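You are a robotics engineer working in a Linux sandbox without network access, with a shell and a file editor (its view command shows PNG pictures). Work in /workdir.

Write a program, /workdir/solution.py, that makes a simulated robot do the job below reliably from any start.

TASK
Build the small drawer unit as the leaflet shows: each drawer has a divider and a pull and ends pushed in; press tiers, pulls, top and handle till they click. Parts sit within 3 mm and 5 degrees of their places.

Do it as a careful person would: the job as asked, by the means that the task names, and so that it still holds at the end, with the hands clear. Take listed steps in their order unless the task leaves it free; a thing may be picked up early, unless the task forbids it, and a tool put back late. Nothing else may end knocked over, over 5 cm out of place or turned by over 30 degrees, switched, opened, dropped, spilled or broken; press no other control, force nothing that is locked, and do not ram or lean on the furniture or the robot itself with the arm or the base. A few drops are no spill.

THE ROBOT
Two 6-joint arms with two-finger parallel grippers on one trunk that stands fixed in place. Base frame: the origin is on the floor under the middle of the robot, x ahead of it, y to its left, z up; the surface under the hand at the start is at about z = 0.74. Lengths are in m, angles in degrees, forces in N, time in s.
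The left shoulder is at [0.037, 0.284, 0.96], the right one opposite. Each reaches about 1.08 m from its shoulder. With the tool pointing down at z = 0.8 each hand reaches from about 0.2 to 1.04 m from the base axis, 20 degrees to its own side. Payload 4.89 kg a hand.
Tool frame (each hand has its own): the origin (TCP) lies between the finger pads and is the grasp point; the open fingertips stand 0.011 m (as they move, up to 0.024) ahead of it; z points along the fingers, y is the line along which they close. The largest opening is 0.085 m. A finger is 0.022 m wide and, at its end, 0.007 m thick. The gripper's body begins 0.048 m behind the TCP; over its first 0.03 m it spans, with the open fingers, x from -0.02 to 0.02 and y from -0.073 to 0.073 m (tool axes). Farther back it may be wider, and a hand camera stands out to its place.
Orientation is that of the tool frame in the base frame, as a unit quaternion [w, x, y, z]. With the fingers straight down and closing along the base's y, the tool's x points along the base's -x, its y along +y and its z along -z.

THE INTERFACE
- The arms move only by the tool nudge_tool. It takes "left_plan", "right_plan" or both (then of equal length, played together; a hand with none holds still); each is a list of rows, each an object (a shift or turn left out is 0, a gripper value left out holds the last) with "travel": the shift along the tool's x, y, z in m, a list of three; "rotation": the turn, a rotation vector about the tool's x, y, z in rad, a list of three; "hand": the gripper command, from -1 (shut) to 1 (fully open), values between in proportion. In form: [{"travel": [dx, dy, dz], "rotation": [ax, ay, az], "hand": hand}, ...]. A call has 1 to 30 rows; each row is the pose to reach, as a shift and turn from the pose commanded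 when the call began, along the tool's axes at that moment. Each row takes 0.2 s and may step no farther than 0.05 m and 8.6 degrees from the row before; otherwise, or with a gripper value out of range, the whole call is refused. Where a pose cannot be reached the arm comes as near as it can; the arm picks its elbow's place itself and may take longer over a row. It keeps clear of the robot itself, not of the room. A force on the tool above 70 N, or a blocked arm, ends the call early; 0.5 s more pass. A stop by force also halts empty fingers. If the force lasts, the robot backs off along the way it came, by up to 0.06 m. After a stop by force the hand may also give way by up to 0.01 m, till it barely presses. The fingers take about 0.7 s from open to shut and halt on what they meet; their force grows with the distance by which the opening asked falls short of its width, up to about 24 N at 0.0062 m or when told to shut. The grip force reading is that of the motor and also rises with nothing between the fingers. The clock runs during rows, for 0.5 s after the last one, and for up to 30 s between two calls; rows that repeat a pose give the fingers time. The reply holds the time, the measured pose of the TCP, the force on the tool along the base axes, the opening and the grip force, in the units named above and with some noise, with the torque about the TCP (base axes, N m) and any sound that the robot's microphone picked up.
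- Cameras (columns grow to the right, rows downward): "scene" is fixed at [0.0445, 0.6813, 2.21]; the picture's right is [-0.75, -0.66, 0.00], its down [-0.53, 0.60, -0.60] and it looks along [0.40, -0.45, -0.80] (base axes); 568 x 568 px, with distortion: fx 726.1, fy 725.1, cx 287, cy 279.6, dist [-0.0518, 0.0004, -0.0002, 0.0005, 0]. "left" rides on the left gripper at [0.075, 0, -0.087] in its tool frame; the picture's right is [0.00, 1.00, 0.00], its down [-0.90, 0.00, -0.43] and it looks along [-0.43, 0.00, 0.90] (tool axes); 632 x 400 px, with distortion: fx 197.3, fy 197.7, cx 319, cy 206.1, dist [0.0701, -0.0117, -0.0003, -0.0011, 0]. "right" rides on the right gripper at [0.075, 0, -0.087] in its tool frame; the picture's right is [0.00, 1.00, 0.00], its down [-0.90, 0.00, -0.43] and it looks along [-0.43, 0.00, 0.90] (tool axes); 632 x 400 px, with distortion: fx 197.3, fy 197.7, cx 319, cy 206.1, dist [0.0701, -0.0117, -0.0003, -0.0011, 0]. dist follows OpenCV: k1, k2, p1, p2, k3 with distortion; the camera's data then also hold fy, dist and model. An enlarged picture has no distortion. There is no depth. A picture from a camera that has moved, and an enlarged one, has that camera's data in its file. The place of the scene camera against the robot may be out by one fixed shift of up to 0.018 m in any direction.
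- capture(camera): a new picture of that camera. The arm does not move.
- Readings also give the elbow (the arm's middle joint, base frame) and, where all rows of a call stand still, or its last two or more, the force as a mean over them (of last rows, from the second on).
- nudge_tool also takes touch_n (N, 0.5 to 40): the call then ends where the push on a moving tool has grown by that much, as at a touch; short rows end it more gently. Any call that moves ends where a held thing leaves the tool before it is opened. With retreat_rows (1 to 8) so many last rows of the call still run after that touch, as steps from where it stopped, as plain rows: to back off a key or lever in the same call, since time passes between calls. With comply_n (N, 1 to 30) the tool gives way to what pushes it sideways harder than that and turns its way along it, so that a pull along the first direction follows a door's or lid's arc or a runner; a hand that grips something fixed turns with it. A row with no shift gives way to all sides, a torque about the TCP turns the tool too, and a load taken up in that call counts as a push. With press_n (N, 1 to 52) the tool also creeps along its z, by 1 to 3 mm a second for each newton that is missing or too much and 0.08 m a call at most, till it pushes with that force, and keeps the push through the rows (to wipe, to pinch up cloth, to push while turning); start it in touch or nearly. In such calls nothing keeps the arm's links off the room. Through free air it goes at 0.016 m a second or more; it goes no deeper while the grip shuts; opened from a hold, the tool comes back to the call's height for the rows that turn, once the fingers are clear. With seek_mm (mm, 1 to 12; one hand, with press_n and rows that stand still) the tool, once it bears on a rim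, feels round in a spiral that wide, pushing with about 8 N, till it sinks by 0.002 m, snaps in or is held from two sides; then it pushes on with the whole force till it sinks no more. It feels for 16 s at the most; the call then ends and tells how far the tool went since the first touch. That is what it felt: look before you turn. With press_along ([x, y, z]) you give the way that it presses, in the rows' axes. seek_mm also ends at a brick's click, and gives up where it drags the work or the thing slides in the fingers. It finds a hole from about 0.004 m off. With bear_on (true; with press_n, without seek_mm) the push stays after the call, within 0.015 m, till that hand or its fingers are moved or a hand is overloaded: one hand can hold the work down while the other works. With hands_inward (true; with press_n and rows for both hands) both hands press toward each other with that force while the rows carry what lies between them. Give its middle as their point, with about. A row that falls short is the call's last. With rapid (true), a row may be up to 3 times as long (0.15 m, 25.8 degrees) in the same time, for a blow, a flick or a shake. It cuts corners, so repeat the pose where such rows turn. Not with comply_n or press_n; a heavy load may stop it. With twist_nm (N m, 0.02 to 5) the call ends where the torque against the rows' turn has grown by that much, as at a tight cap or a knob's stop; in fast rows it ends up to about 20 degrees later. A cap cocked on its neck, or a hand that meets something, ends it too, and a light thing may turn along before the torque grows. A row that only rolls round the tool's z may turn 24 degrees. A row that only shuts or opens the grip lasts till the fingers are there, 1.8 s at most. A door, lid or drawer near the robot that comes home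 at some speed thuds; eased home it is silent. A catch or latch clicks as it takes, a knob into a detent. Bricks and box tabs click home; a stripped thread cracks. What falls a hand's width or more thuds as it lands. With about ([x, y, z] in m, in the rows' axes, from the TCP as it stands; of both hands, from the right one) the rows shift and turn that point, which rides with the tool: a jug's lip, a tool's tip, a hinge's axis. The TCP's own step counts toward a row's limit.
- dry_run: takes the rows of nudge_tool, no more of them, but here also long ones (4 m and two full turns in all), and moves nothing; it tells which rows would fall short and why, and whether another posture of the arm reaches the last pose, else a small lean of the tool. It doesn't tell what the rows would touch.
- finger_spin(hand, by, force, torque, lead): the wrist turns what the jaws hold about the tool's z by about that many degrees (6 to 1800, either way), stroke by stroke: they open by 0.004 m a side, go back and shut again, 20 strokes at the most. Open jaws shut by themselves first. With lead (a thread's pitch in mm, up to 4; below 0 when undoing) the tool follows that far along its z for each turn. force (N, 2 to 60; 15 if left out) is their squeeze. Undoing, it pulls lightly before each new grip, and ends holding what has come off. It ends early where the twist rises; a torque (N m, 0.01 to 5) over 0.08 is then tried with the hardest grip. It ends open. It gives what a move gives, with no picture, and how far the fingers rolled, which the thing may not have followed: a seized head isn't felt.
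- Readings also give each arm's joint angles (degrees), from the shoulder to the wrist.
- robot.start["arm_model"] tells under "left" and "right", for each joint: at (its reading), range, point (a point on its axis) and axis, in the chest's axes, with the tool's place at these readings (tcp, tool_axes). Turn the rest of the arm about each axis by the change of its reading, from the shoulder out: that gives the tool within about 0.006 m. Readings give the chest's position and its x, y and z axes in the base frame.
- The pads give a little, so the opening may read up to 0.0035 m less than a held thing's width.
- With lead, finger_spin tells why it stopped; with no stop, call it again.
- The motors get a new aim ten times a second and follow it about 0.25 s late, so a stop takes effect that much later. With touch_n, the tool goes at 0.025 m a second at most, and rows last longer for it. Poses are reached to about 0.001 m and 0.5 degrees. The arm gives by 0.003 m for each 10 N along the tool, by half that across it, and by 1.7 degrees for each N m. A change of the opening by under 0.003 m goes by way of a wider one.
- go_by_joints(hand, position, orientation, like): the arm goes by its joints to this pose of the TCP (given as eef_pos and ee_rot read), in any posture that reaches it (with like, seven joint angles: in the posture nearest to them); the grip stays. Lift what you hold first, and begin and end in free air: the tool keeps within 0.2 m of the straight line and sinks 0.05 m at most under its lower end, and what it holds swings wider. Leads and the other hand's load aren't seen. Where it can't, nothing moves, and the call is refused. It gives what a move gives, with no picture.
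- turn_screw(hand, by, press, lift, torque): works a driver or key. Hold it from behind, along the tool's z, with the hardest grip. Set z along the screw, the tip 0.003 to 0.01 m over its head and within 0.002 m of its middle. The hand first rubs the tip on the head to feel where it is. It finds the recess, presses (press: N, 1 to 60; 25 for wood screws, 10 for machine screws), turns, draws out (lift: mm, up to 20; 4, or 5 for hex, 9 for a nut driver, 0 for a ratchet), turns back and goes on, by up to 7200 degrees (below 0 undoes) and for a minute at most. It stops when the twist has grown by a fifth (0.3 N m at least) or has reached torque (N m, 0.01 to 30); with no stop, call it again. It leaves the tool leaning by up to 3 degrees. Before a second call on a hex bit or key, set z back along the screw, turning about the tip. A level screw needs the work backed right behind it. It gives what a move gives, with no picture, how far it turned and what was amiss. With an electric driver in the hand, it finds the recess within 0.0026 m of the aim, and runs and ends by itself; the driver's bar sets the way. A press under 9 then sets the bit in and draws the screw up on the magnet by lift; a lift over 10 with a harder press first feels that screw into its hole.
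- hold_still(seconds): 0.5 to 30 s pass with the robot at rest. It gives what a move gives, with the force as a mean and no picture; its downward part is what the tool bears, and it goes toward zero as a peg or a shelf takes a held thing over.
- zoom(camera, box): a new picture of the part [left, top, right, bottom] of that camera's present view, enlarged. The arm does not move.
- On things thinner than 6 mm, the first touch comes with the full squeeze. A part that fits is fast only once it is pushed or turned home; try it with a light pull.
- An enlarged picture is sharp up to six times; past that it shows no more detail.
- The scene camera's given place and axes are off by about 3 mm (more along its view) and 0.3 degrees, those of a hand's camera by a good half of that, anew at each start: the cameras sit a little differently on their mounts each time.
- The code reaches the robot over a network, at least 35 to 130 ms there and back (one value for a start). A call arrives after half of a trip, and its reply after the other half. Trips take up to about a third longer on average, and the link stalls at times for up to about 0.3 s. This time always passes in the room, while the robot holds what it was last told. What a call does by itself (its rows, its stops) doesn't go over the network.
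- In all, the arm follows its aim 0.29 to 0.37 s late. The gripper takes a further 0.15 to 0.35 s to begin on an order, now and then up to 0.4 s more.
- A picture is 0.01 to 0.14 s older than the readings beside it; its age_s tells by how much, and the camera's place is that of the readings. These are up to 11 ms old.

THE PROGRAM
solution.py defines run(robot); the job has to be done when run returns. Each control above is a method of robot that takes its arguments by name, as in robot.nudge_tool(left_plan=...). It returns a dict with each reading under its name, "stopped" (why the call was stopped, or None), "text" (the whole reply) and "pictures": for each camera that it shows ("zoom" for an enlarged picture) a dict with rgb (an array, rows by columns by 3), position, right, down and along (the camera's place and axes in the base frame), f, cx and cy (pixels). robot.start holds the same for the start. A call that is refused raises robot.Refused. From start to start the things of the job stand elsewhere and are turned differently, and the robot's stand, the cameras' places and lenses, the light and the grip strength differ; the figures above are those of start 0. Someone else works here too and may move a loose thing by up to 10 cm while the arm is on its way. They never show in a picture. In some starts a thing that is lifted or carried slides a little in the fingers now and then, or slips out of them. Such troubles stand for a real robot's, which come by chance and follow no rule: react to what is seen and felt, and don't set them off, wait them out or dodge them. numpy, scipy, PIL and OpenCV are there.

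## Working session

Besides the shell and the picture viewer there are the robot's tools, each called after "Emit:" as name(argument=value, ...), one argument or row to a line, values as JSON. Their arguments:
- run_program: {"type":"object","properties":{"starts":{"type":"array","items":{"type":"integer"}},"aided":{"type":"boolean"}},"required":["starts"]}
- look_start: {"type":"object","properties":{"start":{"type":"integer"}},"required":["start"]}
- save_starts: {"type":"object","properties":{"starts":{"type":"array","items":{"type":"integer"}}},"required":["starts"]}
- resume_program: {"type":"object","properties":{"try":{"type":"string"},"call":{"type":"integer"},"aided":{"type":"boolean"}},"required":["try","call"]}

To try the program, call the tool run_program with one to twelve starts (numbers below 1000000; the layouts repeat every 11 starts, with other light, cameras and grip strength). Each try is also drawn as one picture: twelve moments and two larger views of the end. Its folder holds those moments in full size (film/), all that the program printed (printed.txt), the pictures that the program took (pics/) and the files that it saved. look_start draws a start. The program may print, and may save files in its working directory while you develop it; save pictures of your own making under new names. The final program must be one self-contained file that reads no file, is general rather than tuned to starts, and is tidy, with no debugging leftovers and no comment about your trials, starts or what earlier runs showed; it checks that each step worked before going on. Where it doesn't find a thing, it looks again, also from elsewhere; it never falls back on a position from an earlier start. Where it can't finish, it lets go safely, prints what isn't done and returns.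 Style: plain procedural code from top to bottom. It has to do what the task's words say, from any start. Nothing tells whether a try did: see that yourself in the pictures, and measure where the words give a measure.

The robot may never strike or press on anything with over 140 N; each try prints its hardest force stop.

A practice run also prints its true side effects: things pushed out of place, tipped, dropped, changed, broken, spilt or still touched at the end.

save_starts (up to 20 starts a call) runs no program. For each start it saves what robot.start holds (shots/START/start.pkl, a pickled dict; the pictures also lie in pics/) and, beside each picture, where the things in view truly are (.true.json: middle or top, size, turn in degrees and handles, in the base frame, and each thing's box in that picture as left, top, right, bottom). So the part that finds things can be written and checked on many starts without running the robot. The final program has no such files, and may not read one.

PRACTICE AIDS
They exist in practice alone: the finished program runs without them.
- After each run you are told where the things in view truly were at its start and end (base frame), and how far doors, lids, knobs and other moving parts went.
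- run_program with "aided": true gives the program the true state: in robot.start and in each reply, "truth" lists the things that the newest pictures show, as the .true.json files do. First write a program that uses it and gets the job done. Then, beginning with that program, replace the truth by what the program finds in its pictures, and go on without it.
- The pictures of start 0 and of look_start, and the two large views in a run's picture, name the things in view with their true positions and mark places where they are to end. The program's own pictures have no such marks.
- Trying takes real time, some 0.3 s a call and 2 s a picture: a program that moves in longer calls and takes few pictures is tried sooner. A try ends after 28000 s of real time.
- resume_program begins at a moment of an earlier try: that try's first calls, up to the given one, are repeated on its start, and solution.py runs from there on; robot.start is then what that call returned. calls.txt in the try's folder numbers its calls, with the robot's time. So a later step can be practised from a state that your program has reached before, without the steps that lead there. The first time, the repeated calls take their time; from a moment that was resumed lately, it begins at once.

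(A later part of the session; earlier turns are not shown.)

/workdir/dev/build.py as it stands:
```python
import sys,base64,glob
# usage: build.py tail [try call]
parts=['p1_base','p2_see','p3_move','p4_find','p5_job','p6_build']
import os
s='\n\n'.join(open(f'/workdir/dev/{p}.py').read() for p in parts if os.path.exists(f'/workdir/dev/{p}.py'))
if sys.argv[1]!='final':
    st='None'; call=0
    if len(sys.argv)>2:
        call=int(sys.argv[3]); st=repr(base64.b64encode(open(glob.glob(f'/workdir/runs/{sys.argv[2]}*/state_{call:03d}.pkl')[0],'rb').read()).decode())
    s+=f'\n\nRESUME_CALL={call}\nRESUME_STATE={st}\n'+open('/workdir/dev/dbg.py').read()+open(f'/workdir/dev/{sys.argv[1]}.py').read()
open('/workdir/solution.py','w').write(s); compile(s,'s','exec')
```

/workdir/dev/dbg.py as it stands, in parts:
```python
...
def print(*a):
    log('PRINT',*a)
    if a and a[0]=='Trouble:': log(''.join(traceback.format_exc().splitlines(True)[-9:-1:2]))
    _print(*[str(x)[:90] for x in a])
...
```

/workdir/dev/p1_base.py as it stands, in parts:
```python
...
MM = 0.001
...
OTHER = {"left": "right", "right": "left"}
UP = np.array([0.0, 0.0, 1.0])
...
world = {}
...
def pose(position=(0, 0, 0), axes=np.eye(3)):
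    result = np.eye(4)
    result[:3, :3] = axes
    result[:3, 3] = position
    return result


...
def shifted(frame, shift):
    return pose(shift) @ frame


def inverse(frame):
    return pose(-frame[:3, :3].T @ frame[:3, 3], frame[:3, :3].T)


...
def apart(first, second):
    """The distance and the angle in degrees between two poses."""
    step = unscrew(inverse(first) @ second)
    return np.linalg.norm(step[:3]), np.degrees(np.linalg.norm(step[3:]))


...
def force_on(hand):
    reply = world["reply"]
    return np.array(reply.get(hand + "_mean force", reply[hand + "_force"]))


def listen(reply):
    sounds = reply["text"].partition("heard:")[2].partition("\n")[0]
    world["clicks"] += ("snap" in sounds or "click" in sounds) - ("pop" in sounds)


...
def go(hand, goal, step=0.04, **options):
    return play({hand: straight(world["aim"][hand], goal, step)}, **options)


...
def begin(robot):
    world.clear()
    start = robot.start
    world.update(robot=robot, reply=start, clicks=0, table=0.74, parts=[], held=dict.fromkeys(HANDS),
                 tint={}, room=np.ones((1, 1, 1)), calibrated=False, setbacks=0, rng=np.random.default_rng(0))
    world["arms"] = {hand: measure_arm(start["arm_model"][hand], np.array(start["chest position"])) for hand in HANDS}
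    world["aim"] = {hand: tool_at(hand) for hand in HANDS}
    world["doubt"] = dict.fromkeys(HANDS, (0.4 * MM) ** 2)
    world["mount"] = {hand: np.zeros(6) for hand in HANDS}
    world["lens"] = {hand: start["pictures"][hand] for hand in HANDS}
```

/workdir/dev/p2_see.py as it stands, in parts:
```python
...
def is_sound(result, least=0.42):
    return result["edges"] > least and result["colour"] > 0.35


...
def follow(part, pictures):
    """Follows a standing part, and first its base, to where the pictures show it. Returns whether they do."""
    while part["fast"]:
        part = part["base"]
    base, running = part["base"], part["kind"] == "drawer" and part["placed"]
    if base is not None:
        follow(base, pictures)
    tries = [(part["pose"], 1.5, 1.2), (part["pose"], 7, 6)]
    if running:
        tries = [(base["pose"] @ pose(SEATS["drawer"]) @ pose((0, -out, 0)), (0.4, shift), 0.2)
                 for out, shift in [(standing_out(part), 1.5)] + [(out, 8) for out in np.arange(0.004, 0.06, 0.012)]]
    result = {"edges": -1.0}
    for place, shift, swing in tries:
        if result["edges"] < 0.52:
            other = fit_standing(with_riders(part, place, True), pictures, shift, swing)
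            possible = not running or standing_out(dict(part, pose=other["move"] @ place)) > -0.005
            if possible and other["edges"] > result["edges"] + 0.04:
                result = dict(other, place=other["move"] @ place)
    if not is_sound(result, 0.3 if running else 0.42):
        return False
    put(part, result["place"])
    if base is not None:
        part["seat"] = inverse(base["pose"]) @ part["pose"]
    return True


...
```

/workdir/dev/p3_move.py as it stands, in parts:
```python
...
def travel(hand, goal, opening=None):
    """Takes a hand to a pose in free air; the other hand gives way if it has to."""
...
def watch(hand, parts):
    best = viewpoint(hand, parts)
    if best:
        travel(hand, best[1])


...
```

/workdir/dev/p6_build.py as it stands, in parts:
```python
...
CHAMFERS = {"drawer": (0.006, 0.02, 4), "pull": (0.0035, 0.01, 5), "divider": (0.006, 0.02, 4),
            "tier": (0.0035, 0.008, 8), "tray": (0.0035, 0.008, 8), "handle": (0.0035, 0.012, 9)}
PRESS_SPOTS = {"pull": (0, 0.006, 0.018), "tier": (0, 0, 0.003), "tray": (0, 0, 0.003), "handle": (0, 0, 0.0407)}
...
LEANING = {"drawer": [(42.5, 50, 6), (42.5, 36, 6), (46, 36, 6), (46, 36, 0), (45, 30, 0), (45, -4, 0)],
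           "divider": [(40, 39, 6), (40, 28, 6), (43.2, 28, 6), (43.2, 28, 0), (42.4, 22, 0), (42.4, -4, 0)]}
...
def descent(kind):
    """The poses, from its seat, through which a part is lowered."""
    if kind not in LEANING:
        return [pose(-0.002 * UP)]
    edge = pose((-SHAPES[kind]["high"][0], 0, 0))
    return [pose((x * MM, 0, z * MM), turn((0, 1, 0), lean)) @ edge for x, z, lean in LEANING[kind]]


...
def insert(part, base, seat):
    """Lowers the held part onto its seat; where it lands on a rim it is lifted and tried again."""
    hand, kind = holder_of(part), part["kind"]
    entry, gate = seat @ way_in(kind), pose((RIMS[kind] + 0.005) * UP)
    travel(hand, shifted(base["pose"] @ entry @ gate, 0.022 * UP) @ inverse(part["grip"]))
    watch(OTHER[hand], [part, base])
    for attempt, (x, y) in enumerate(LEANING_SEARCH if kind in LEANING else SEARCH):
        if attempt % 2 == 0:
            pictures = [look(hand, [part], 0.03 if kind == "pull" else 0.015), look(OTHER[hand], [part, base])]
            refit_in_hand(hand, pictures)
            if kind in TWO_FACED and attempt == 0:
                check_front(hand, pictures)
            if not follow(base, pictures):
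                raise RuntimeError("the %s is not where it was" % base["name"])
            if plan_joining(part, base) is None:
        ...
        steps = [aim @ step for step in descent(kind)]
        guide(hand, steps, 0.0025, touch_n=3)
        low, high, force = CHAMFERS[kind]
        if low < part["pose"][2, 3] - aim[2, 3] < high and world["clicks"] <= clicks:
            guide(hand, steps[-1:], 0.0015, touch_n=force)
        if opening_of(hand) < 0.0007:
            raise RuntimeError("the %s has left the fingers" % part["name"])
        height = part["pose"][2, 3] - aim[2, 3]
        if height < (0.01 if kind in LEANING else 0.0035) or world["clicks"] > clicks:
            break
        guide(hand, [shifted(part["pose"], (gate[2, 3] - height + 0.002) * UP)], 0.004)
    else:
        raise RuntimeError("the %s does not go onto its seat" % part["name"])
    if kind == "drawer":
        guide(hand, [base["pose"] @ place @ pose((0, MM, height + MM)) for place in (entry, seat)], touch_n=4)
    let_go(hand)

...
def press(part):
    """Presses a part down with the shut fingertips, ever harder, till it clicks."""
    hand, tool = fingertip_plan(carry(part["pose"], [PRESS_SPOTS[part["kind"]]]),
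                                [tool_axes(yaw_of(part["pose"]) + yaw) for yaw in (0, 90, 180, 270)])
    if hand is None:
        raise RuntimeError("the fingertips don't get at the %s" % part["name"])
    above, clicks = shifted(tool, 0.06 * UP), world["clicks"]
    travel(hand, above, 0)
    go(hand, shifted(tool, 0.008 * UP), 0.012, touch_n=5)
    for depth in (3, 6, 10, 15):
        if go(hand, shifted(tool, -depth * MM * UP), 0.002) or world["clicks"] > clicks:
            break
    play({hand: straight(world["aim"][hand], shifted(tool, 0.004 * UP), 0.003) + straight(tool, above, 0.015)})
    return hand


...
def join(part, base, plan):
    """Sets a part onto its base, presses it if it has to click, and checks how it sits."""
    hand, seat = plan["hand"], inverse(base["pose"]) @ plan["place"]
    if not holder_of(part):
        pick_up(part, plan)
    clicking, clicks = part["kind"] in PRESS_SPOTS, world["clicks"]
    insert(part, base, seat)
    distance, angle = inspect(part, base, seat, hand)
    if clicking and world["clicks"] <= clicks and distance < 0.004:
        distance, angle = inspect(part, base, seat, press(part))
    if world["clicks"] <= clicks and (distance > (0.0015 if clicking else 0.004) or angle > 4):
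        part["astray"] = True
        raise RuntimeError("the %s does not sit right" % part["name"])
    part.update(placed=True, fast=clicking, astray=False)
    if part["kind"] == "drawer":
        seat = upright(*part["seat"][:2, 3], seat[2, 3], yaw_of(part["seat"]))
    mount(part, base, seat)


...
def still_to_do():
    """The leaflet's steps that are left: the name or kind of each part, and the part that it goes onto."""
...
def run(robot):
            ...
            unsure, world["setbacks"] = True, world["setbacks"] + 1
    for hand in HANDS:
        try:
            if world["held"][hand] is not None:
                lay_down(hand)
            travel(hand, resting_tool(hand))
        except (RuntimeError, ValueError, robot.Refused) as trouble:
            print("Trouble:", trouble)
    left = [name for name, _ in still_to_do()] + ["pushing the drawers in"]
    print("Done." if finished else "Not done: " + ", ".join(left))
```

```bash
cd /workdir && for r in runs/03[012]_start*; do echo == $r; grep -n "heard\|>> advance\|>> press" $r/log.txt | grep -B2 "snap" | grep -v "^--" | awk '/advance/{a=$0; p=""} /press/{p="PRESS"} /snap/{print a, p, $0}' | sed 's/{.touch_n.: \([0-9]*\)}/t\1/; s/STOP:.*heard/STOP heard/' | cut -c1-170; done | head -120
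```

```text
== runs/030_start39
106:>> advance pull  121:#74 t205.7 r[11] [670.7, 39.5, 789.8] F[-0.1, -0.7, 1.0] o24.0 t3 STOP heard: snap
208:>> advance purple tier PRESS 237:#144 t376.3 l[7] [743.2, 39.2, 811.1] F[-1.7, 0.0, 4.3] o0.2   heard: snap
271:>> advance pull  286:#176 t449.4 r[10] [674.0, 39.5, 831.8] F[0.0, 0.8, 1.2] o23.9 t3 STOP heard: snap
321:>> advance yellow tier PRESS 352:#218 t536.8 l[7] [745.6, 38.8, 855.1] F[-1.1, 0.3, 5.9] o0.0   heard: snap
432:>> advance pull  448:#280 t692.6 r[11] [676.2, 31.7, 878.5] F[-0.8, -1.1, -0.2] o24.4 t3 STOP heard: snap
483:>> advance top tray PRESS 509:#320 t773.8 l[3] [748.5, 36.3, 899.4] F[-1.6, 0.8, 8.2] o0.0   heard: snap
515:>> advance handle  531:#335 t805.5 l[7] [745.9, 38.3, 913.6] F[-1.0, -0.8, 2.9] o72.9 t9  heard: snap
== runs/030_start40
106:>> advance pull  121:#74 t190.5 r[11] [669.5, 9.1, 788.8] F[0.6, -0.5, 0.5] o24.5 t3 STOP heard: snap
172:>> advance purple tier  188:#113 t259.4 l[6] [747.5, 57.3, 828.0] F[0.0, 0.0, -1.9] o2.9 t3 STOP heard: snap
227:>> advance pull  242:#147 t333.8 r[11] [673.9, 9.9, 832.2] F[0.8, -0.7, 0.1] o24.1 t3 STOP heard: snap
277:>> advance yellow tier PRESS 306:#188 t410.4 r[3] [746.7, 9.6, 855.0] F[1.4, 1.3, 7.4] o0.0   heard: snap
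340:>> advance pull  355:#220 t479.0 r[10] [659.1, 10.0, 878.8] F[0.3, -0.2, 0.2] o14.1 t3 STOP heard: snap
390:>> advance top tray PRESS 420:#263 t561.2 l[3] [749.0, 10.8, 899.2] F[-1.0, 0.3, 8.4] o0.0   heard: snap
426:>> advance handle  442:#278 t590.2 l[8] [747.2, 10.8, 914.8] F[-0.6, -0.2, 4.5] o72.8 t9  heard: snap
== runs/030_start43
106:>> advance pull  121:#73 t199.1 r[11] [650.9, -40.3, 789.3] F[0.0, 0.0, -0.9] o23.8 t3 STOP heard: snap
156:>> advance purple tier  172:#104 t261.4 l[6] [785.7, -43.5, 825.7] F[-0.5, 0.9, -2.0] o3.1 t3 STOP heard: snap
257:>> advance pull  273:#166 t420.6 r[11] [652.9, -39.4, 834.3] F[-0.7, -0.2, 0.1] o23.8 t3 STOP heard: snap
308:>> advance yellow tier  328:#200 t491.2 l[4] [787.3, -43.1, 870.4] F[-0.3, 0.8, 3.5] o2.8 t8  heard: snap
366:>> advance pull  383:#235 t569.4 r[7] [654.6, -53.3, 878.1] F[-0.6, -0.2, 1.2] o24.1 t5 STOP heard: snap
418:>> advance top tray  434:#267 t635.6 l[5] [704.3, 4.0, 902.1] F[-1.5, -0.3, 5.1] o2.9 t8  heard: snap
443:>> advance handle  458:#284 t668.2 l[7] [726.6, -44.2, 912.5] F[-0.1, 1.8, -0.7] o72.9 t3 STOP heard: snap
== runs/030_start46
87:>> advance pull  102:#62 t174.2 r[10] [719.3, -40.2, 787.6] F[0.7, -0.1, 0.0] o24.0 t3 STOP heard: snap
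137:>> advance purple tier PRESS 164:#101 t246.6 l[7] [790.9, -40.6, 811.0] F[-1.4, 1.1, 4.5] o0.0   heard: snap
198:>> advance pull  213:#133 t319.6 r[11] [721.6, -41.6, 831.9] F[0.3, -1.6, 1.3] o23.9 t3 STOP heard: snap
248:>> advance yellow tier  264:#164 t379.4 l[6] [797.1, 3.3, 874.9] F[-0.8, -1.0, 0.1] o2.8 t3 STOP heard: snap
419:>> advance pull  439:#269 t626.5 r[10] [723.0, -53.1, 876.9] F[-0.4, 1.2, 0.5] o24.1 t3 STOP heard: snap
475:>> advance top tray  489:#301 t694.4 l[6] [764.8, 0.6, 902.3] F[-0.1, -0.2, -1.3] o2.8 t3 STOP heard: snap
497:>> advance handle  514:#318 t727.5 l[7] [791.8, -46.5, 913.1] F[-2.3, 0.3, 5.2] o72.7 t9  heard: snap
== runs/030_start49
196:>> advance pull  211:#117 t319.4 r[10] [668.8, -61.8, 786.9] F[0.1, 0.0, 0.8] o24.0 t3 STOP heard: snap
246:>> advance purple tier PRESS 273:#156 t396.7 l[7] [741.5, -61.6, 810.9] F[-0.7, -0.2, 3.9] o0.2   heard: snap
307:>> advance pull  322:#188 t465.6 r[10] [671.6, -62.4, 832.5] F[-1.1, 0.4, 0.9] o23.9 t3 STOP heard: snap
389:>> advance yellow tier PRESS 416:#243 t567.4 l[7] [743.5, -67.0, 855.2] F[-1.5, 0.7, 4.6] o0.0   heard: snap
518:>> advance pull  535:#320 t757.6 r[10] [675.1, -56.1, 879.4] F[-0.8, 0.3, -0.9] o23.9 t3 STOP heard: snap
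== runs/030_start51
201:>> advance pull  218:#122 t334.6 r[11] [670.0, 7.6, 787.7] F[0.2, 0.5, 1.2] o23.8 t3 STOP heard: snap
258:>> advance purple tier  274:#153 t394.6 l[6] [746.5, 56.7, 825.4] F[0.8, 0.6, -1.3] o2.5 t3 STOP heard: snap
365:>> advance pull  380:#217 t550.9 r[10] [672.1, 10.3, 831.4] F[0.7, 0.2, -0.5] o24.0 t3 STOP heard: snap
415:>> advance yellow tier PRESS 443:#257 t629.6 r[7] [744.2, 6.7, 855.1] F[-2.5, -0.9, 6.1] o0.0   heard: snap
479:>> advance pull  494:#289 t705.9 r[11] [655.0, 7.6, 875.9] F[0.2, 1.0, 0.7] o14.1 t3 STOP heard: snap
529:>> advance top tray PRESS 555:#329 t790.0 l[7] [746.5, 6.3, 899.3] F[-2.6, 1.1, 5.7] o0.0   heard: snap
561:>> advance handle  577:#344 t822.0 l[8] [741.9, 6.6, 912.3] F[-2.8, 0.3, 5.6] o72.7 t9  heard: snap
== runs/030_start52
107:>> advance pull  122:#75 t198.7 r[11] [719.2, -3.1, 787.4] F[0.1, -0.3, 1.3] o24.0 t3 STOP heard: snap
157:>> advance purple tier PRESS 184:#114 t271.6 l[7] [791.9, -1.4, 811.1] F[1.2, 0.8, 2.8] o0.0   heard: snap
252:>> advance pull  274:#165 t389.6 r[10] [722.2, -2.6, 831.0] F[-0.4, 1.6, 0.7] o24.0 t3 STOP heard: snap
309:>> advance yellow tier PRESS 338:#206 t471.8 r[7] [794.4, -3.7, 855.0] F[-1.8, -1.2, 5.9] o0.1   heard: snap
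401:>> advance pull  424:#258 t574.6 r[11] [725.3, -4.5, 875.4] F[0.0, 0.4, -0.3] o24.0 t3 STOP heard: snap
459:>> advance top tray PRESS 489:#301 t666.9 r[7] [798.0, -4.1, 899.6] F[-0.2, -0.5, 4.4] o0.1   heard: snap
495:>> advance handle  512:#317 t701.5 l[7] [792.3, -3.7, 912.5] F[0.1, 2.9, 2.9] o72.8 t9  heard: snap
== runs/030_start53
106:>> advance pull  121:#74 t196.5 r[10] [660.5, -40.7, 789.4] F[1.2, 0.5, 0.0] o24.0 t3 STOP heard: snap
156:>> advance purple tier PRESS 183:#113 t272.6 l[7] [731.7, -42.0, 810.9] F[-1.4, 0.3, 4.7] o0.0   heard: snap
217:>> advance pull  232:#145 t343.0 r[11] [662.4, -38.9, 834.8] F[0.3, 0.3, -0.7] o24.1 t3 STOP heard: snap
272:>> advance yellow tier  289:#177 t409.6 l[6] [739.9, 3.0, 871.5] F[0.0, 0.4, -2.6] o2.7 t3 STOP heard: snap
346:>> advance pull  362:#225 t518.9 r[10] [665.0, -43.3, 876.5] F[-0.3, -0.2, 0.0] o23.8 t3 STOP heard: snap
397:>> advance top tray PRESS 424:#266 t604.4 l[3] [735.8, -45.0, 899.3] F[-2.1, 1.2, 7.7] o0.0   heard: snap
430:>> advance handle  444:#280 t632.4 l[7] [735.6, -44.5, 912.6] F[0.0, 0.2, -1.6] o72.6 t3 STOP heard: snap
== runs/031_start39
106:>> advance pull  121:#74 t165.5 r[11] [671.3, 39.4, 791.9] F[-0.8, 0.8, 0.7] o24.1 t3 STOP heard: snap
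506:>> advance purple tier PRESS 535:#317 t706.0 l[7] [742.5, 38.5, 811.2] F[-1.9, -1.5, 5.0] o0.0   heard: snap
569:>> advance pull  584:#349 t775.7 r[10] [673.1, 36.3, 833.1] F[0.6, -0.6, -0.7] o23.9 t3 STOP heard: snap
839:>> advance yellow tier PRESS 870:#529 t1232.3 r[7] [744.0, 36.3, 855.8] F[-0.4, -1.2, 5.6] o0.0   heard: snap
905:>> advance pull  920:#562 t1304.0 r[11] [673.9, 30.3, 878.9] F[-0.5, 0.6, 0.2] o24.1 t3 STOP heard: snap
== runs/031_start40
106:>> advance pull  121:#74 t149.8 r[11] [669.4, 9.6, 788.1] F[0.6, 0.4, -0.8] o23.9 t3 STOP heard: snap
403:>> advance purple tier PRESS 430:#255 t530.0 l[7] [743.3, 12.0, 810.8] F[-1.8, 0.6, 7.6] o0.0   heard: snap
469:>> advance pull  484:#288 t597.8 r[10] [673.6, 11.4, 831.8] F[-0.6, 0.3, -0.8] o24.5 t3 STOP heard: snap
== runs/031_start41
107:>> advance pull  128:#78 t161.8 r[11] [721.9, -1.5, 785.8] F[-0.9, 0.3, 0.7] o24.0 t3 STOP heard: snap
393:>> advance purple tier  411:#239 t490.8 l[6] [798.6, -47.7, 825.6] F[-0.2, -0.1, -2.3] o2.9 t3 STOP heard: snap
449:>> advance pull  466:#276 t572.5 r[11] [724.5, -0.5, 831.5] F[0.1, -0.9, 1.2] o23.9 t3 STOP heard: snap
== runs/031_start42
106:>> advance pull  121:#74 t156.9 r[10] [658.4, -39.9, 788.0] F[-0.1, -0.9, -0.7] o24.2 t3 STOP heard: snap
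650:>> advance purple tier  675:#424 t967.1 l[6] [734.7, -95.2, 824.7] F[-0.1, 0.5, -1.2] o3.0 t3 STOP heard: snap
711:>> advance pull  726:#457 t1034.6 r[11] [662.9, -41.0, 833.3] F[1.0, -0.1, 0.3] o23.9 t3 STOP heard: snap
1233:>> advance yellow tier PRESS 1264:#819 t1891.8 l[7] [734.0, -49.1, 855.4] F[0.6, 0.4, 5.2] o0.0   heard: snap
1339:>> advance pull  1354:#876 t2022.9 r[11] [664.4, -47.2, 876.1] F[-0.3, -0.1, 0.6] o24.1 t3 STOP heard: snap
1425:>> advance top tray PRESS 1451:#938 t2144.1 l[7] [735.1, -50.4, 899.3] F[-0.5, -0.4, 5.5] o0.0   heard: snap
1504:>> advance handle  1521:#985 t2234.1 l[8] [734.4, -49.4, 912.1] F[-0.9, -2.7, 5.8] o72.9 t9  heard: snap
== runs/031_start43
105:>> advance pull  120:#73 t159.7 r[11] [650.3, -41.1, 788.5] F[-0.5, 0.2, 0.8] o23.7 t3 STOP heard: snap
== runs/031_start45
108:>> advance pull  123:#76 t169.6 r[10] [669.2, -20.4, 788.2] F[-0.3, 0.6, 0.8] o23.7 t3 STOP heard: snap
501:>> advance purple tier  521:#314 t700.3 l[5] [745.3, -65.5, 827.0] F[-1.0, 0.0, 4.0] o2.9 t8  heard: snap
561:>> advance pull  578:#351 t782.1 r[11] [670.9, -19.0, 832.6] F[-0.1, 0.8, -0.7] o24.1 t3 STOP heard: snap
730:>> advance yellow tier PRESS 764:#467 t1031.1 l[7] [742.4, -14.0, 855.2] F[-0.2, 0.1, 3.3] o0.0   heard: snap
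819:>> advance pull  839:#511 t1124.7 r[11] [673.1, -8.5, 878.5] F[0.2, 0.2, 1.2] o23.9 t3 STOP heard: snap
960:>> advance top tray PRESS 988:#609 t1337.8 r[7] [745.7, -16.6, 899.2] F[1.3, -2.1, 6.1] o0.0   heard: snap
1062:>> advance handle  1082:#676 t1507.9 l[7] [744.5, -16.3, 913.5] F[-2.7, -0.1, 4.9] o72.5 t9  heard: snap
== runs/031_start46
128:>> advance pull  143:#82 t167.1 r[10] [720.2, -40.7, 788.2] F[0.9, -0.7, 0.3] o24.0 t3 STOP heard: snap
456:>> advance purple tier PRESS 484:#283 t591.3 l[7] [792.2, -41.4, 811.0] F[-1.6, 0.7, 3.6] o0.1   heard: snap
632:>> advance pull  648:#385 t802.9 r[11] [721.9, -41.0, 832.5] F[0.0, -0.2, 1.4] o24.0 t3 STOP heard: snap
784:>> advance yellow tier PRESS 811:#491 t1018.8 l[7] [793.9, -42.1, 855.0] F[-1.9, 1.1, 4.0] o0.0   heard: snap
865:>> advance pull  880:#536 t1114.8 r[10] [724.2, -49.6, 878.3] F[0.3, -0.5, 0.6] o23.8 t3 STOP heard: snap
1023:>> advance top tray PRESS 1048:#647 t1344.5 r[7] [795.0, -40.5, 899.3] F[0.1, 0.6, 3.4] o0.0   heard: snap
== runs/031_start49
88:>> advance pull  103:#63 t133.8 r[10] [671.0, -57.9, 787.5] F[-0.5, 0.0, 0.7] o23.9 t3 STOP heard: snap
443:>> advance purple tier PRESS 472:#299 t685.6 l[3] [742.5, -57.8, 811.0] F[-2.2, 1.9, 8.6] o0.1   heard: snap
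602:>> advance pull  617:#392 t884.4 r[10] [672.9, -58.2, 832.6] F[0.7, 0.1, 0.7] o24.2 t3 STOP heard: snap
== runs/032_start39
105:>> advance pull  120:#73 t164.2 r[10] [671.9, 38.0, 787.5] F[-0.3, 0.4, 0.6] o24.2 t3 STOP heard: snap
340:>> advance purple tier PRESS 369:#216 t477.8 l[7] [742.4, 38.3, 811.0] F[-0.7, 1.0, 4.2] o0.1   heard: snap
439:>> advance pull  455:#269 t585.8 r[10] [672.4, 38.7, 832.7] F[-0.1, -0.3, 1.1] o24.1 t3 STOP heard: snap
489:>> advance yellow tier PRESS 517:#309 t665.3 l[7] [744.7, 35.8, 855.1] F[-1.2, 0.4, 4.0] o0.0   heard: snap
609:>> advance pull  631:#378 t796.5 r[11] [674.9, 31.6, 879.0] F[-1.0, 0.4, 0.0] o24.3 t3 STOP heard: snap
679:>> advance top tray PRESS 707:#430 t898.1 l[7] [747.3, 38.1, 899.5] F[-0.6, 0.4, 3.9] o0.0   heard: snap
761:>> advance handle  779:#480 t1022.1 l[7] [748.4, 37.9, 912.4] F[-0.8, 0.3, -1.0] o72.7 t3 STOP heard: snap
== runs/032_start40
145:>> advance pull  160:#90 t181.7 r[10] [670.7, 7.9, 788.0] F[0.1, 0.2, 0.2] o24.0 t3 STOP heard: snap
195:>> advance purple tier PRESS 222:#129 t248.1 l[7] [742.9, 10.0, 810.9] F[-0.5, -0.3, 5.4] o0.0   heard: snap
261:>> advance pull  276:#162 t316.1 r[11] [672.8, 10.7, 833.7] F[0.0, 0.9, 0.4] o23.8 t3 STOP heard: snap
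365:>> advance yellow tier  382:#226 t441.4 r[6] [747.6, -38.3, 870.6] F[-1.0, -0.4, -0.2] o2.8 t3 STOP heard: snap
421:>> advance pull  436:#260 t511.4 r[10] [656.6, 9.1, 879.1] F[-0.2, 0.2, 0.8] o14.0 t3 STOP heard: snap
525:>> advance top tray PRESS 552:#334 t670.6 l[7] [746.2, 7.5, 899.3] F[0.0, 0.1, 3.8] o0.0   heard: snap
```

```bash
cd /workdir && for r in runs/033_start*; do echo == $r; grep -n "heard\|TRUTH" $r/log.txt | sed 's/STOP:.*heard/STOP heard/' | cut -c1-230; done
```

```text
== runs/033_start44
101:TRUTH placed purple tier [('grey tie', 0.765, 0), ('purple t', 0.81, 0), ('yellow t', 0.765, 0), ('top tray', 0.748, 0), ('carry ha', 0.767, 0)]
126:TRUTH placed yellow tier [('grey tie', 0.765, 0), ('purple t', 0.81, 0), ('yellow t', 0.856, 0), ('top tray', 0.748, 0), ('carry ha', 0.767, 0)]
130:#84 t160.7 l[6] [740.1, -20.0, 855.2] F[-0.4, -0.5, 5.1] o0.0   heard: snap, snap
138:TRUTH pressed yellow tier [('grey tie', 0.765, 0), ('purple t', 0.809, 0), ('yellow t', 0.853, 0), ('top tray', 0.748, 0), ('carry ha', 0.767, 0)]
159:TRUTH placed top tray [('grey tie', 0.765, 0), ('purple t', 0.809, 0), ('yellow t', 0.853, 0), ('top tray', 0.882, 0), ('carry ha', 0.767, 0)]
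163:#112 t204.5 l[7] [740.6, -18.6, 899.2] F[-1.7, 0.9, 7.3] o0.0   heard: snap
166:TRUTH pressed top tray [('grey tie', 0.765, 0), ('purple t', 0.809, 0), ('yellow t', 0.853, 0), ('top tray', 0.881, 0), ('carry ha', 0.767, 0)]
189:TRUTH placed handle [('grey tie', 0.765, 0), ('purple t', 0.809, 0), ('yellow t', 0.853, 0), ('top tray', 0.881, 0), ('carry ha', 0.898, 0)]
192:#135 t242.4 l[7] [739.6, -18.5, 941.8] F[-2.1, 0.1, 8.4] o0.2   heard: snap
195:TRUTH pressed handle [('grey tie', 0.765, 0), ('purple t', 0.809, 0), ('yellow t', 0.853, 0), ('top tray', 0.881, 0), ('carry ha', 0.897, 0)]
202:TRUTH lifted 5 [('grey tie', 0.768, 0), ('purple t', 0.812, 0), ('yellow t', 0.856, 0), ('top tray', 0.883, 0), ('carry ha', 0.9, 0)]
206:TRUTH down again [('grey tie', 0.765, 0), ('purple t', 0.809, 0), ('yellow t', 0.853, 0), ('top tray', 0.881, 0), ('carry ha', 0.897, 0)]
217:TRUTH pressed handle [('grey tie', 0.765, 0), ('purple t', 0.809, 0), ('yellow t', 0.853, 0), ('top tray', 0.881, 0), ('carry ha', 0.897, 0)]
224:TRUTH lifted 5 [('grey tie', 0.768, 0), ('purple t', 0.812, 0), ('yellow t', 0.856, 0), ('top tray', 0.883, 0), ('carry ha', 0.9, 0)]
228:TRUTH down again [('grey tie', 0.765, 0), ('purple t', 0.809, 0), ('yellow t', 0.853, 0), ('top tray', 0.881, 0), ('carry ha', 0.897, 0)]
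240:#183 t314.2 l[3] [738.9, -18.7, 916.2] F[-0.3, 0.2, -0.6] o72.8   heard: pop
241:TRUTH pulled [('grey tie', 0.765, 0), ('purple t', 0.809, 0), ('yellow t', 0.853, 0), ('top tray', 0.881, 0), ('carry ha', 0.902, 0)]
248:TRUTH released [('grey tie', 0.765, 0), ('purple t', 0.809, 0), ('yellow t', 0.853, 0), ('top tray', 0.881, 0), ('carry ha', 0.898, 0)]
251:#194 t331.4 l[7] [739.5, -18.3, 941.5] F[-1.3, -0.2, 6.4] o0.2   heard: snap
257:#200 t338.5 l[4] [739.8, -18.7, 941.2] F[-5.2, 2.9, 29.0] o0.2   heard: pop
259:TRUTH pressed handle [('grey tie', 0.765, 0), ('purple t', 0.809, 0), ('yellow t', 0.853, 0), ('top tray', 0.88, 0), ('carry ha', 0.897, 0)]
266:TRUTH lifted 5 [('grey tie', 0.765, 0), ('purple t', 0.812, 0), ('yellow t', 0.856, 0), ('top tray', 0.883, 0), ('carry ha', 0.9, 0)]
270:TRUTH down again [('grey tie', 0.765, 0), ('purple t', 0.81, 0), ('yellow t', 0.854, 0), ('top tray', 0.882, 0), ('carry ha', 0.898, 0)]
299:TRUTH pulled [('grey tie', 0.765, 0), ('purple t', 0.831, 0), ('yellow t', 0.875, 0), ('top tray', 0.902, 0), ('carry ha', 0.919, 0)]
306:TRUTH released [('grey tie', 0.765, 0), ('purple t', 0.81, 0), ('yellow t', 0.854, 0), ('top tray', 0.882, 0), ('carry ha', 0.898, 0)]
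317:TRUTH pressed handle [('grey tie', 0.765, 0), ('purple t', 0.809, 0), ('yellow t', 0.853, 0), ('top tray', 0.88, 0), ('carry ha', 0.897, 0)]
324:TRUTH lifted 5 [('grey tie', 0.765, 0), ('purple t', 0.812, 0), ('yellow t', 0.857, 0), ('top tray', 0.884, 0), ('carry ha', 0.9, 0)]
328:TRUTH down again [('grey tie', 0.765, 0), ('purple t', 0.81, 0), ('yellow t', 0.854, 0), ('top tray', 0.882, 0), ('carry ha', 0.898, 0)]
== runs/033_start47
100:TRUTH placed purple tier [('grey tie', 0.765, 0), ('purple t', 0.81, 0), ('yellow t', 0.765, 0), ('top tray', 0.748, 0), ('carry ha', 0.767, 0)]
127:TRUTH placed yellow tier [('grey tie', 0.765, 0), ('purple t', 0.81, 0), ('yellow t', 0.856, 0), ('top tray', 0.748, 0), ('carry ha', 0.767, 0)]
131:#85 t168.2 l[7] [702.1, 31.4, 855.0] F[-1.4, 0.9, 6.9] o0.0   heard: snap, snap
139:TRUTH pressed yellow tier [('grey tie', 0.765, 0), ('purple t', 0.809, 0), ('yellow t', 0.853, 0), ('top tray', 0.748, 0), ('carry ha', 0.767, 0)]
160:TRUTH placed top tray [('grey tie', 0.765, 0), ('purple t', 0.809, 0), ('yellow t', 0.853, 0), ('top tray', 0.882, 0), ('carry ha', 0.767, 0)]
164:#113 t213.3 l[7] [701.8, 31.6, 899.1] F[-1.5, 1.0, 9.5] o0.0   heard: snap
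167:TRUTH pressed top tray [('grey tie', 0.765, 0), ('purple t', 0.809, 0), ('yellow t', 0.853, 0), ('top tray', 0.881, 0), ('carry ha', 0.767, 0)]
188:TRUTH placed handle [('grey tie', 0.765, 0), ('purple t', 0.809, 0), ('yellow t', 0.853, 0), ('top tray', 0.881, 0), ('carry ha', 0.898, 0)]
191:#135 t249.6 l[7] [701.3, 31.1, 941.6] F[-2.5, -1.0, 9.2] o0.0   heard: snap
194:TRUTH pressed handle [('grey tie', 0.765, 0), ('purple t', 0.809, 0), ('yellow t', 0.853, 0), ('top tray', 0.881, 0), ('carry ha', 0.897, 0)]
201:TRUTH lifted 5 [('grey tie', 0.768, 0), ('purple t', 0.812, 0), ('yellow t', 0.856, 0), ('top tray', 0.883, 0), ('carry ha', 0.9, 0)]
205:TRUTH down again [('grey tie', 0.765, 0), ('purple t', 0.809, 0), ('yellow t', 0.853, 0), ('top tray', 0.881, 0), ('carry ha', 0.897, 0)]
214:#158 t283.4 l[4] [701.9, 30.7, 941.5] F[-6.6, 3.9, 32.8] o0.3   heard: pop
216:TRUTH pressed handle [('grey tie', 0.765, 0), ('purple t', 0.809, 0), ('yellow t', 0.853, 0), ('top tray', 0.88, 0), ('carry ha', 0.897, 0)]
223:TRUTH lifted 5 [('grey tie', 0.765, 0), ('purple t', 0.813, 0), ('yellow t', 0.857, 0), ('top tray', 0.884, 0), ('carry ha', 0.901, 0)]
227:TRUTH down again [('grey tie', 0.765, 0), ('purple t', 0.81, 0), ('yellow t', 0.854, 0), ('top tray', 0.882, 0), ('carry ha', 0.898, 0)]
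256:TRUTH pulled [('grey tie', 0.765, 0), ('purple t', 0.831, 0), ('yellow t', 0.875, 0), ('top tray', 0.902, 0), ('carry ha', 0.919, 0)]
263:TRUTH released [('grey tie', 0.765, 0), ('purple t', 0.81, 0), ('yellow t', 0.854, 0), ('top tray', 0.882, 0), ('carry ha', 0.898, 0)]
274:TRUTH pressed handle [('grey tie', 0.765, 0), ('purple t', 0.809, 0), ('yellow t', 0.853, 0), ('top tray', 0.88, 0), ('carry ha', 0.897, 0)]
281:TRUTH lifted 5 [('grey tie', 0.765, 0), ('purple t', 0.813, 0), ('yellow t', 0.857, 0), ('top tray', 0.884, 0), ('carry ha', 0.901, 0)]
285:TRUTH down again [('grey tie', 0.765, 0), ('purple t', 0.81, 0), ('yellow t', 0.854, 0), ('top tray', 0.882, 0), ('carry ha', 0.898, 0)]
314:TRUTH pulled [('grey tie', 0.765, 0), ('purple t', 0.83, 0), ('yellow t', 0.874, 0), ('top tray', 0.902, 0), ('carry ha', 0.918, 0)]
321:TRUTH released [('grey tie', 0.765, 0), ('purple t', 0.81, 0), ('yellow t', 0.854, 0), ('top tray', 0.882, 0), ('carry ha', 0.898, 0)]
332:TRUTH pressed handle [('grey tie', 0.765, 0), ('purple t', 0.809, 0), ('yellow t', 0.853, 0), ('top tray', 0.88, 0), ('carry ha', 0.897, 0)]
339:TRUTH lifted 5 [('grey tie', 0.765, 0), ('purple t', 0.812, 0), ('yellow t', 0.857, 0), ('top tray', 0.884, 0), ('carry ha', 0.9, 0)]
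343:TRUTH down again [('grey tie', 0.765, 0), ('purple t', 0.81, 0), ('yellow t', 0.854, 0), ('top tray', 0.882, 0), ('carry ha', 0.898, 0)]
```

```bash
cd /workdir && sed -n 765,830p runs/032_start46/log.txt | cut -c1-200
```

```text
<< hunt ([900.4, 149.2, 761.3], 'up', [0.0, 0.0, 1.0], 'yaw', -150, 'TRUE', [([900.0, 149.0, 760.0], -150.0, 0)])
== state 479 handle real 1289
>> advance handle
>> pick_up ('handle', 'left', 'tilt', 5, 'w', 71.4, [-0.0, -1.0, 35.0], 0.6)
#480 t982.9 l[15] [899.2, 149.7, 832.1] F[-0.1, 0.5, 0.2] o82.2   
  fit110 handle ['l'] e0.77 c0.75 [223] [0.2, -0.1, -0.0, 0.0, 0.0, 0.16]
#482 t986.3 l[13] [899.0, 150.8, 775.7] F[-0.1, -0.7, -0.1] o82.2 {'touch_n': 5}  
#483 t988.3 l[1] [899.1, 150.8, 776.1] F[0.1, 0.1, 0.3] o73.0   
#484 t990.6 l[8] [898.1, 150.4, 841.6] F[-0.1, 0.2, -0.1] o73.0   
#485 t993.9 l[13] [794.8, -40.2, 948.5] F[-0.4, 0.7, 0.5] o73.0   
#486 t997.8 l[15] [600.3, 400.2, 1060.1] F[-0.2, -0.1, -0.3] o73.0   
#487 t1000.4 r[10] [709.4, -189.0, 1087.7] F[0.6, 0.1, -0.2] o35.0   
  fit111 handle ['l', 'r'] e0.77 c1.00 [220] [-0.2, 0.0, -0.0, 0.16, -1.26, 0.17]
<< refit_in_hand [0.1, 0.1, -0.0, 0.16, -1.26, 0.17]
  fit112 grey tier+purple tier+yellow tier+top tray ['l', 'r'] e0.81 c0.87 [1402] [-0.6, 0.1, 0.1, 0.0, 0.0, 0.13]
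#490 t1007.5 l[30] [646.6, 293.8, 1032.6] F[-0.4, 0.1, 0.5] o73.0 {'touch_n': 6}  
#491 t1014.2 l[30] [693.5, 186.7, 1005.7] F[-0.3, 0.2, 0.7] o73.0 {'touch_n': 6}  
#492 t1021.0 l[30] [741.2, 80.9, 978.9] F[-0.2, -0.1, 0.0] o73.0 {'touch_n': 6}  
#493 t1027.7 l[30] [788.5, -25.7, 951.5] F[-0.1, -0.1, -0.3] o73.0 {'touch_n': 6}  
#494 t1030.3 l[10] [793.7, -40.1, 925.1] F[-0.3, 0.0, 0.2] o73.0 {'touch_n': 6}  
<< guide [0.1, 0.1, -0.5, 0.38, -0.15, 0.02]
#495 t1032.0 l[7] [793.9, -40.5, 920.0] F[0.0, -0.4, -0.1] o73.0 {'touch_n': 3} STOP:stopped in row 5 (left hand): the force on the tool changed by as much as was asked; the commanded pose now li 
<< guide [0.5, 0.3, 10.4, 0.38, -0.15, -0.1]
#496 t1034.6 l[7] [794.0, -40.3, 913.0] F[-0.2, 0.8, 0.2] o73.0 {'touch_n': 9} STOP:stopped in row 7 (left hand): the force on the tool changed by as much as was asked; the commanded pose now li heard
<< guide [0.3, 0.5, 3.4, 0.61, -0.15, -0.1]
#497 t1035.9 l[1] [794.1, -40.3, 913.1] F[-0.2, -0.1, 0.1] o82.8   
#498 t1037.8 l[6] [793.4, -40.2, 955.0] F[-0.8, -0.1, 0.2] o82.8   
  fit113 grey tier+purple tier+yellow tier+top tray ['l', 'r'] e0.74 c0.81 [408, 1236] [-0.5, 0.4, 0.5, 0.0, 0.0, -0.06]
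  fit114 handle ['l', 'r'] e0.71 c1.00 [217, 180] [-0.2, -0.5, 1.6, 0.39, -0.62, 0.21]
<< inspect ('handle', [0.4, -0.0, 1.6, 0.62, 0.39, 0.21])
>> press handle
#501 t1041.9 l[15] [599.7, 400.4, 1060.4] F[0.2, 0.4, -0.3] o82.8   
#502 t1044.2 r[8] [795.5, -39.6, 1001.8] F[0.3, -0.5, 0.2] o0.0   
#503 t1047.0 r[5] [795.4, -39.6, 950.7] F[0.1, 0.2, -1.2] o0.0 {'touch_n': 5}  
#504 t1049.1 r[7] [794.8, -40.0, 941.4] F[-1.3, -0.4, 4.0] o0.0   
#505 t1050.4 r[3] [794.8, -40.0, 941.4] F[-0.4, -0.7, 8.8] o0.0   
#506 t1051.9 r[4] [794.8, -40.0, 941.4] F[-3.6, -0.8, 16.4] o0.0   
#507 t1053.4 r[4] [794.8, -40.0, 941.3] F[-3.5, -1.8, 25.4] o0.0   
#508 t1056.7 r[13] [794.9, -40.0, 1002.4] F[0.0, -0.4, -1.1] o0.0   
  fit115 grey tier+purple tier+yellow tier+top tray ['r', 'l'] e0.56 c0.81 [376, 1023] [1.6, 0.1, 0.4, 0.0, 0.0, -0.13]
  fit116 handle ['r', 'l'] e0.75 c1.00 [181, 202] [0.2, 0.3, 1.9, -0.2, 0.33, 0.05]
<< inspect ('handle', [-0.3, 0.0, 1.9, -0.33, -0.2, 0.05])
PRINT Trouble: the handle does not sit right
    advance(*steps[0])
  File "solution.py", line 2270, in g
  File "solution.py", line 2115, in advance
  File "solution.py", line 1992, in join

== state 510 recover real 1401
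>> take_stock None
#511 t1058.5 l[3] [599.8, 400.2, 1060.6] F[0.1, 0.2, 0.5] o82.8   
#512 t1062.2 r[15] [599.7, -399.9, 1060.6] F[-0.3, 0.5, 1.0] o0.0   
>> survey 
#513 t1064.9 l[10] [775.2, 358.6, 1019.2] F[-0.1, 0.2, 0.0] o82.8 r[10] [774.2, -160.1, 1019.7] F[0.5, 0.4, 0.5] o0.0   
#516 t1067.0 l[6] [894.3, 360.4, 1019.1] F[0.2, -0.3, 0.3] o82.8 r[6] [896.5, -159.2, 1018.8] F[0.6, -0.1, 0.1] o0.0   
#519 t1069.7 l[9] [893.7, 99.7, 1020.2] F[-0.1, -0.2, 0.0] o82.8 r[9] [894.3, -419.7, 1019.4] F[0.3, -0.4, -0.2] o0.0   
#522 t1071.6 l[5] [775.1, 100.4, 1020.9] F[-1.2, -0.0, 0.0] o82.8 r[5] [775.4, -419.6, 1019.4] F[-1.2, 0.0, -0.3] o0.0   
  best grey tier 1 q0.51
  best rack 1 q0.80
  best handle 1 q0.70
<< survey [('grey tier', [796.0, -40.0, 740.0, -90]), ('rack', [978.0, 246.0, 740.0, 97])]
== state 524 handle real 1426
>> advance handle
>> pick_up ('handle', 'right', 'tilt', 0, 'w', 71.4, [0.0, 0.0, 35.0], 0.6)
#525 t1076.8 l[11] [598.2, 398.9, 1059.4] F[0.2, -0.1, 1.0] o82.8   
#526 t1079.9 r[12] [795.5, -39.8, 955.1] F[-0.1, -0.7, 0.5] o82.4   
```

```bash
cd /workdir && grep -h "<< fit_freely (\[" runs/0[23]*/log.txt | python -c "
import sys,re
n=0
for l in sys.stdin:
    v=[float(x) for x in re.findall(r'-?\d+\.\d+',l)[:3]]; n+=1
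    if v[0]>.65 and .05<v[1]<=.35: print(l.strip()[:200])
print(n)"; echo; grep -H "  fit[0-9]" runs/0[23]*/log.txt | python -c "
import sys,re
n=0
for l in sys.stdin:
    m=re.search(r' e([\d.]+) c([\d.]+)',l); n+=1
    if m and float(m[1])>.62 and float(m[2])<=.35: print(l.strip()[5:170])
print(n)"
```

```text
<< fit_freely ([0.67, 0.24, 141.75], [681.8, -67.6, 848.3], [-0.01, -0.02, -1.0], 'gap', -1.6, True)
<< fit_freely ([0.74, 0.34, 159.34], [695.5, -61.1, 830.5], [0.01, 1.0, 0.01], 'gap', -1.9, True)
<< fit_freely ([0.66, 0.2, 105.11], [810.0, -31.4, 821.7], [1.0, 0.01, 0.0], 'gap', -1.4, True)
<< fit_freely ([0.68, 0.35, 451.72], [998.6, 510.3, 775.8], [0.47, 0.74, -0.48], 'gap', 0.0, True)
<< fit_freely ([0.78, 0.25, 633.8], [1118.9, 441.7, 772.8], [0.85, -0.46, 0.25], 'gap', -6.3, True)
<< fit_freely ([0.79, 0.25, 634.53], [1133.3, 444.9, 766.2], [0.29, -0.46, 0.84], 'gap', 1.8, True)
<< fit_freely ([0.77, 0.27, 159.19], [797.6, 47.2, 760.0], [0.07, 0.36, 0.93], 'gap', -1.4, True)
<< fit_freely ([0.78, 0.22, 573.45], [1147.8, 444.5, 766.1], [-0.39, -0.46, -0.8], 'gap', -2.5, True)
<< fit_freely ([0.77, 0.25, 613.54], [1122.0, 439.6, 774.2], [-0.29, 0.47, 0.83], 'gap', 5.0, True)
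<< fit_freely ([0.72, 0.23, 99.38], [832.4, -87.3, 819.6], [1.0, 0.01, -0.0], 'gap', -3.7, True)
<< fit_freely ([0.84, 0.25, 705.2], [1128.6, 439.4, 777.7], [0.39, -0.46, 0.8], 'gap', 5.0, True)
492

030_start49/log.txt:  fit100 divider 1 ['r', 'r', 'r', 'l'] e0.67 c0.24 [108, 22, 113] [0.0, -0.0, 0.0, 0.0, -0.0, 0.0]
030_start49/log.txt:  fit102 divider 1 ['r', 'l', 'r', 'r'] e0.73 c0.34 [57, 70, 138] [-0.0, 0.0, -0.0, 0.0, -0.01, -0.0]
030_start49/log.txt:  fit119 divider 1 ['l', 'l', 'r', 'r'] e0.66 c0.20 [55, 131, 6] [-0.0, 0.0, -0.0, -0.0, 0.0, -0.0]
031_start39/log.txt:  fit94 grey tier+purple tier ['r', 'l'] e0.76 c0.32 [285, 642] [0.5, -1.2, 0.3, 0.0, 0.0, 0.09]
031_start40/log.txt:  fit86 divider 3 ['l', 'l', 'l', 'l'] e0.65 c0.35 [44, 262, 203, 204] [-0.0, 0.0, 0.0, 0.01, -0.0, -0.0]
031_start40/log.txt:  fit89 divider 2 ['l', 'l', 'l', 'l'] e0.79 c0.25 [263, 266, 266, 275] [0.0, -0.0, -0.0, 0.01, -0.0, -0.01]
031_start40/log.txt:  fit93 divider 2 ['l', 'l', 'l', 'l'] e0.79 c0.25 [266, 285, 287, 285] [0.0, 0.0, 0.0, -0.0, 0.0, 0.0]
031_start41/log.txt:  fit25 divider 1 ['r'] e0.88 c0.28 [241] [-0.6, -0.2, -0.1, 0.0, 0.0, 0.07]
031_start41/log.txt:  fit64 divider 2 ['l', 'l', 'r', 'r'] e0.77 c0.27 [79, 85, 76] [-0.0, -0.0, -0.0, 0.0, 0.0, 0.0]
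031_start42/log.txt:  fit36 divider 3 ['l', 'l', 'l', 'l'] e0.79 c0.22 [251, 252, 247, 249] [-0.0, 0.0, -0.0, 0.0, -0.0, -0.0]
031_start42/log.txt:  fit93 divider 1 ['l', 'l', 'l', 'l'] e0.77 c0.25 [282, 285, 285, 284] [0.0, 0.0, 0.0, -0.0, -0.0, -0.01]
031_start46/log.txt:  fit113 divider 3 ['r', 'r', 'r', 'r'] e0.64 c0.31 [146, 125, 42, 49] [-0.0, -0.0, 0.0, -0.0, 0.01, 0.01]
031_start46/log.txt:  fit130 handle ['r', 'r', 'r', 'r'] e0.74 c0.22 [29, 70, 65] [0.0, -0.0, 0.0, 0.01, -0.0, 0.0]
031_start49/log.txt:  fit34 divider 3 ['l', 'l', 'l', 'l'] e0.84 c0.25 [286, 288, 288, 287] [0.0, -0.0, 0.0, -0.0, -0.0, -0.0]
031_start49/log.txt:  fit88 divider 3 ['l'] e0.81 c0.35 [230] [0.1, 0.7, -0.0, 0.0, 0.0, -0.47]
031_start49/log.txt:  fit89 divider 3 ['l'] e0.63 c0.19 [163] [0.1, -5.0, 0.4, 0.0, 0.0, -1.46]
032_start41/log.txt:  fit93 divider 3 ['l', 'l', 'l', 'l'] e0.65 c0.33 [136, 100, 159, 17] [0.0, 0.0, 0.0, 0.0, 0.0, 0.02]
032_start46/log.txt:  fit90 divider 3 ['r', 'r', 'r', 'r'] e0.63 c0.32 [144, 138, 58, 58] [0.0, 0.0, -0.0, 0.0, -0.0, 0.0]
032_start48/log.txt:  fit31 divider 2 ['l'] e0.83 c0.16 [233] [0.4, -0.2, 0.1, 0.0, 0.0, 0.07]
032_start48/log.txt:  fit62 divider 2 ['l'] e0.88 c0.17 [238] [0.8, -0.1, 0.0, 0.0, 0.0, 0.18]
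032_start48/log.txt:  fit63 divider 2 ['l'] e0.86 c0.21 [240] [0.2, 0.2, 0.0, 0.0, 0.0, 0.02]
032_start48/log.txt:  fit64 divider 2 ['l'] e0.74 c0.17 [214] [0.4, 0.5, 0.0, 0.0, 0.0, -0.07]
032_start48/log.txt:  fit65 divider 2 ['l'] e0.85 c0.20 [238] [0.6, 0.2, 0.0, 0.0, 0.0, -0.02]
032_start48/log.txt:  fit66 divider 2 ['l'] e0.85 c0.21 [242] [0.6, 0.1, -0.0, 0.0, 0.0, 0.2]
10054
```

```bash
cd /workdir && cat > tmp/ed.py <<'E'
import sys; sys.path.insert(0,'dev'); from sub import *
sub('p2_see.py','''    if not is_sound(result, 0.3 if running else 0.42):
        return False
''','''    if not is_sound(result, 0.3 if running else 0.42) and (result["edges"] < 0.7 or result["colour"] < 0.1):
        return False
''')
sub('p1_base.py','''    world["clicks"] += ("snap" in sounds or "click" in sounds) - ("pop" in sounds)
''','''    world["pops"] += sounds.count("pop")
    world["clicks"] += sounds.count("snap") + sounds.count("click") - sounds.count("pop")
''')
sub('p1_base.py','''def listen(reply):
''','''def listen(reply):
    """Counts the joints that have clicked, less those that have popped open again."""
''')
sub('p1_base.py','clicks=0, table','clicks=0, pops=0, table')
sub('p6_build.py','"handle": (0.0035, 0.012, 9)}','"handle": (0.0058, 0.0125, 9)}')
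sub('p6_build.py','''    """The poses, from its seat, through which a part is lowered."""
    if kind not in LEANING:
        return [pose(-0.002 * UP)]
''','''    """The poses, from its seat, through which a part is lowered. The handle stops short, not to jolt the stack."""
    if kind not in LEANING:
        return [pose((0.004 if kind == "handle" else -0.002) * UP)]
''')
sub('p6_build.py','''    travel(hand, shifted(base["pose"] @ entry @ gate, 0.022 * UP) @ inverse(part["grip"]))
    watch(OTHER[hand], [part, base])
''','''    hover = shifted(base["pose"] @ entry @ gate, 0.022 * UP) @ inverse(part["grip"])
    travel(hand, hover)
    watch(OTHER[hand], [part, base])
    if apart(world["aim"][hand], hover)[0] > 0.01:
        travel(hand, hover)
''')
sub('p6_build.py','if height < (0.01 if kind in LEANING else 0.0035) or','if height < (0.01 if kind in LEANING else low) or')
sub('p6_build.py','''    for depth in (3, 6, 10, 15):
        if go(hand, shifted(tool, -depth * MM * UP), 0.002) or world["clicks"] > clicks:
            break
''','''    for depth in (3, 6, 8, 10, 12):
        if go(hand, shifted(tool, -depth * MM * UP), 0.002) or world["clicks"] > clicks or force_on(hand)[2] > 12:
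            break
''')
sub('p6_build.py','''    clicking, clicks = part["kind"] in PRESS_SPOTS, world["clicks"]
''','''    clicking, clicks, pops = part["kind"] in PRESS_SPOTS, world["clicks"], world["pops"]
''')
sub('p6_build.py','''clicks and distance < 0.004:
''','''clicks and distance < CHAMFERS[part["kind"]][0] + 0.0005:
''')
sub('p6_build.py','''    if world["clicks"] <= clicks and (distance > (0.0015 if clicking else 0.004) or angle > 4):
''','''    allowed = 0.004 if not clicking else 0.003 if world["pops"] > pops else 0.0015
    if world["clicks"] <= clicks and (distance > allowed or angle > 4):
''')
sub('p6_build.py','''    left = [name for name, _ in still_to_do()] + ["pushing the drawers in"]
    print("Done." if finished else "Not done: " + ", ".join(left))''','''    left = [] if finished else [name for name, _ in still_to_do()] + ["pushing the drawers in"]
    left += ["clicking a joint"] * (sum(part["fast"] for part in world["parts"]) - world["clicks"])
    print("Not done: " + ", ".join(left) if left else "Done.")''')
E
python tmp/ed.py && python dev/build.py final && python tmp/lint.py; grep -h "heard" runs/0[23]*/log.txt | sed 's/.*heard//' | sort | uniq -c; ls runs/029_start39; cat runs/029_start39/printed.txt; head -20 runs/029_start39/calls.txt | cut -c1-200
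```

```text
unused ['run']
2206 lines
      8 : pop
      1 : pop, snap
    457 : snap
      1 : snap, pop
      2 : snap, snap
     31 : thud
calls.txt
film.png
printed.txt
solution.py
Trouble: the purple tier is not where it was
Trouble: the left hand was stopped on its way: stopped in row 14 (left hand): the held thing left the tool; the commanded pose is now the measured one
Trouble: the divider 1 could not be lifted
Done.
1 3.1 s nudge_tool
2 3.2 s zoom
3 3.3 s zoom
4 5.4 s nudge_tool
5 5.5 s zoom
6 5.6 s zoom
7 8.3 s nudge_tool
8 8.4 s zoom
9 8.6 s zoom
10 10.6 s nudge_tool
11 10.7 s zoom
12 10.9 s zoom
13 45.3 s nudge_tool
14 45.4 s zoom
15 45.5 s zoom
16 50.0 s nudge_tool
17 50.1 s zoom
18 50.3 s zoom
19 54.7 s nudge_tool
20 54.9 s zoom
```

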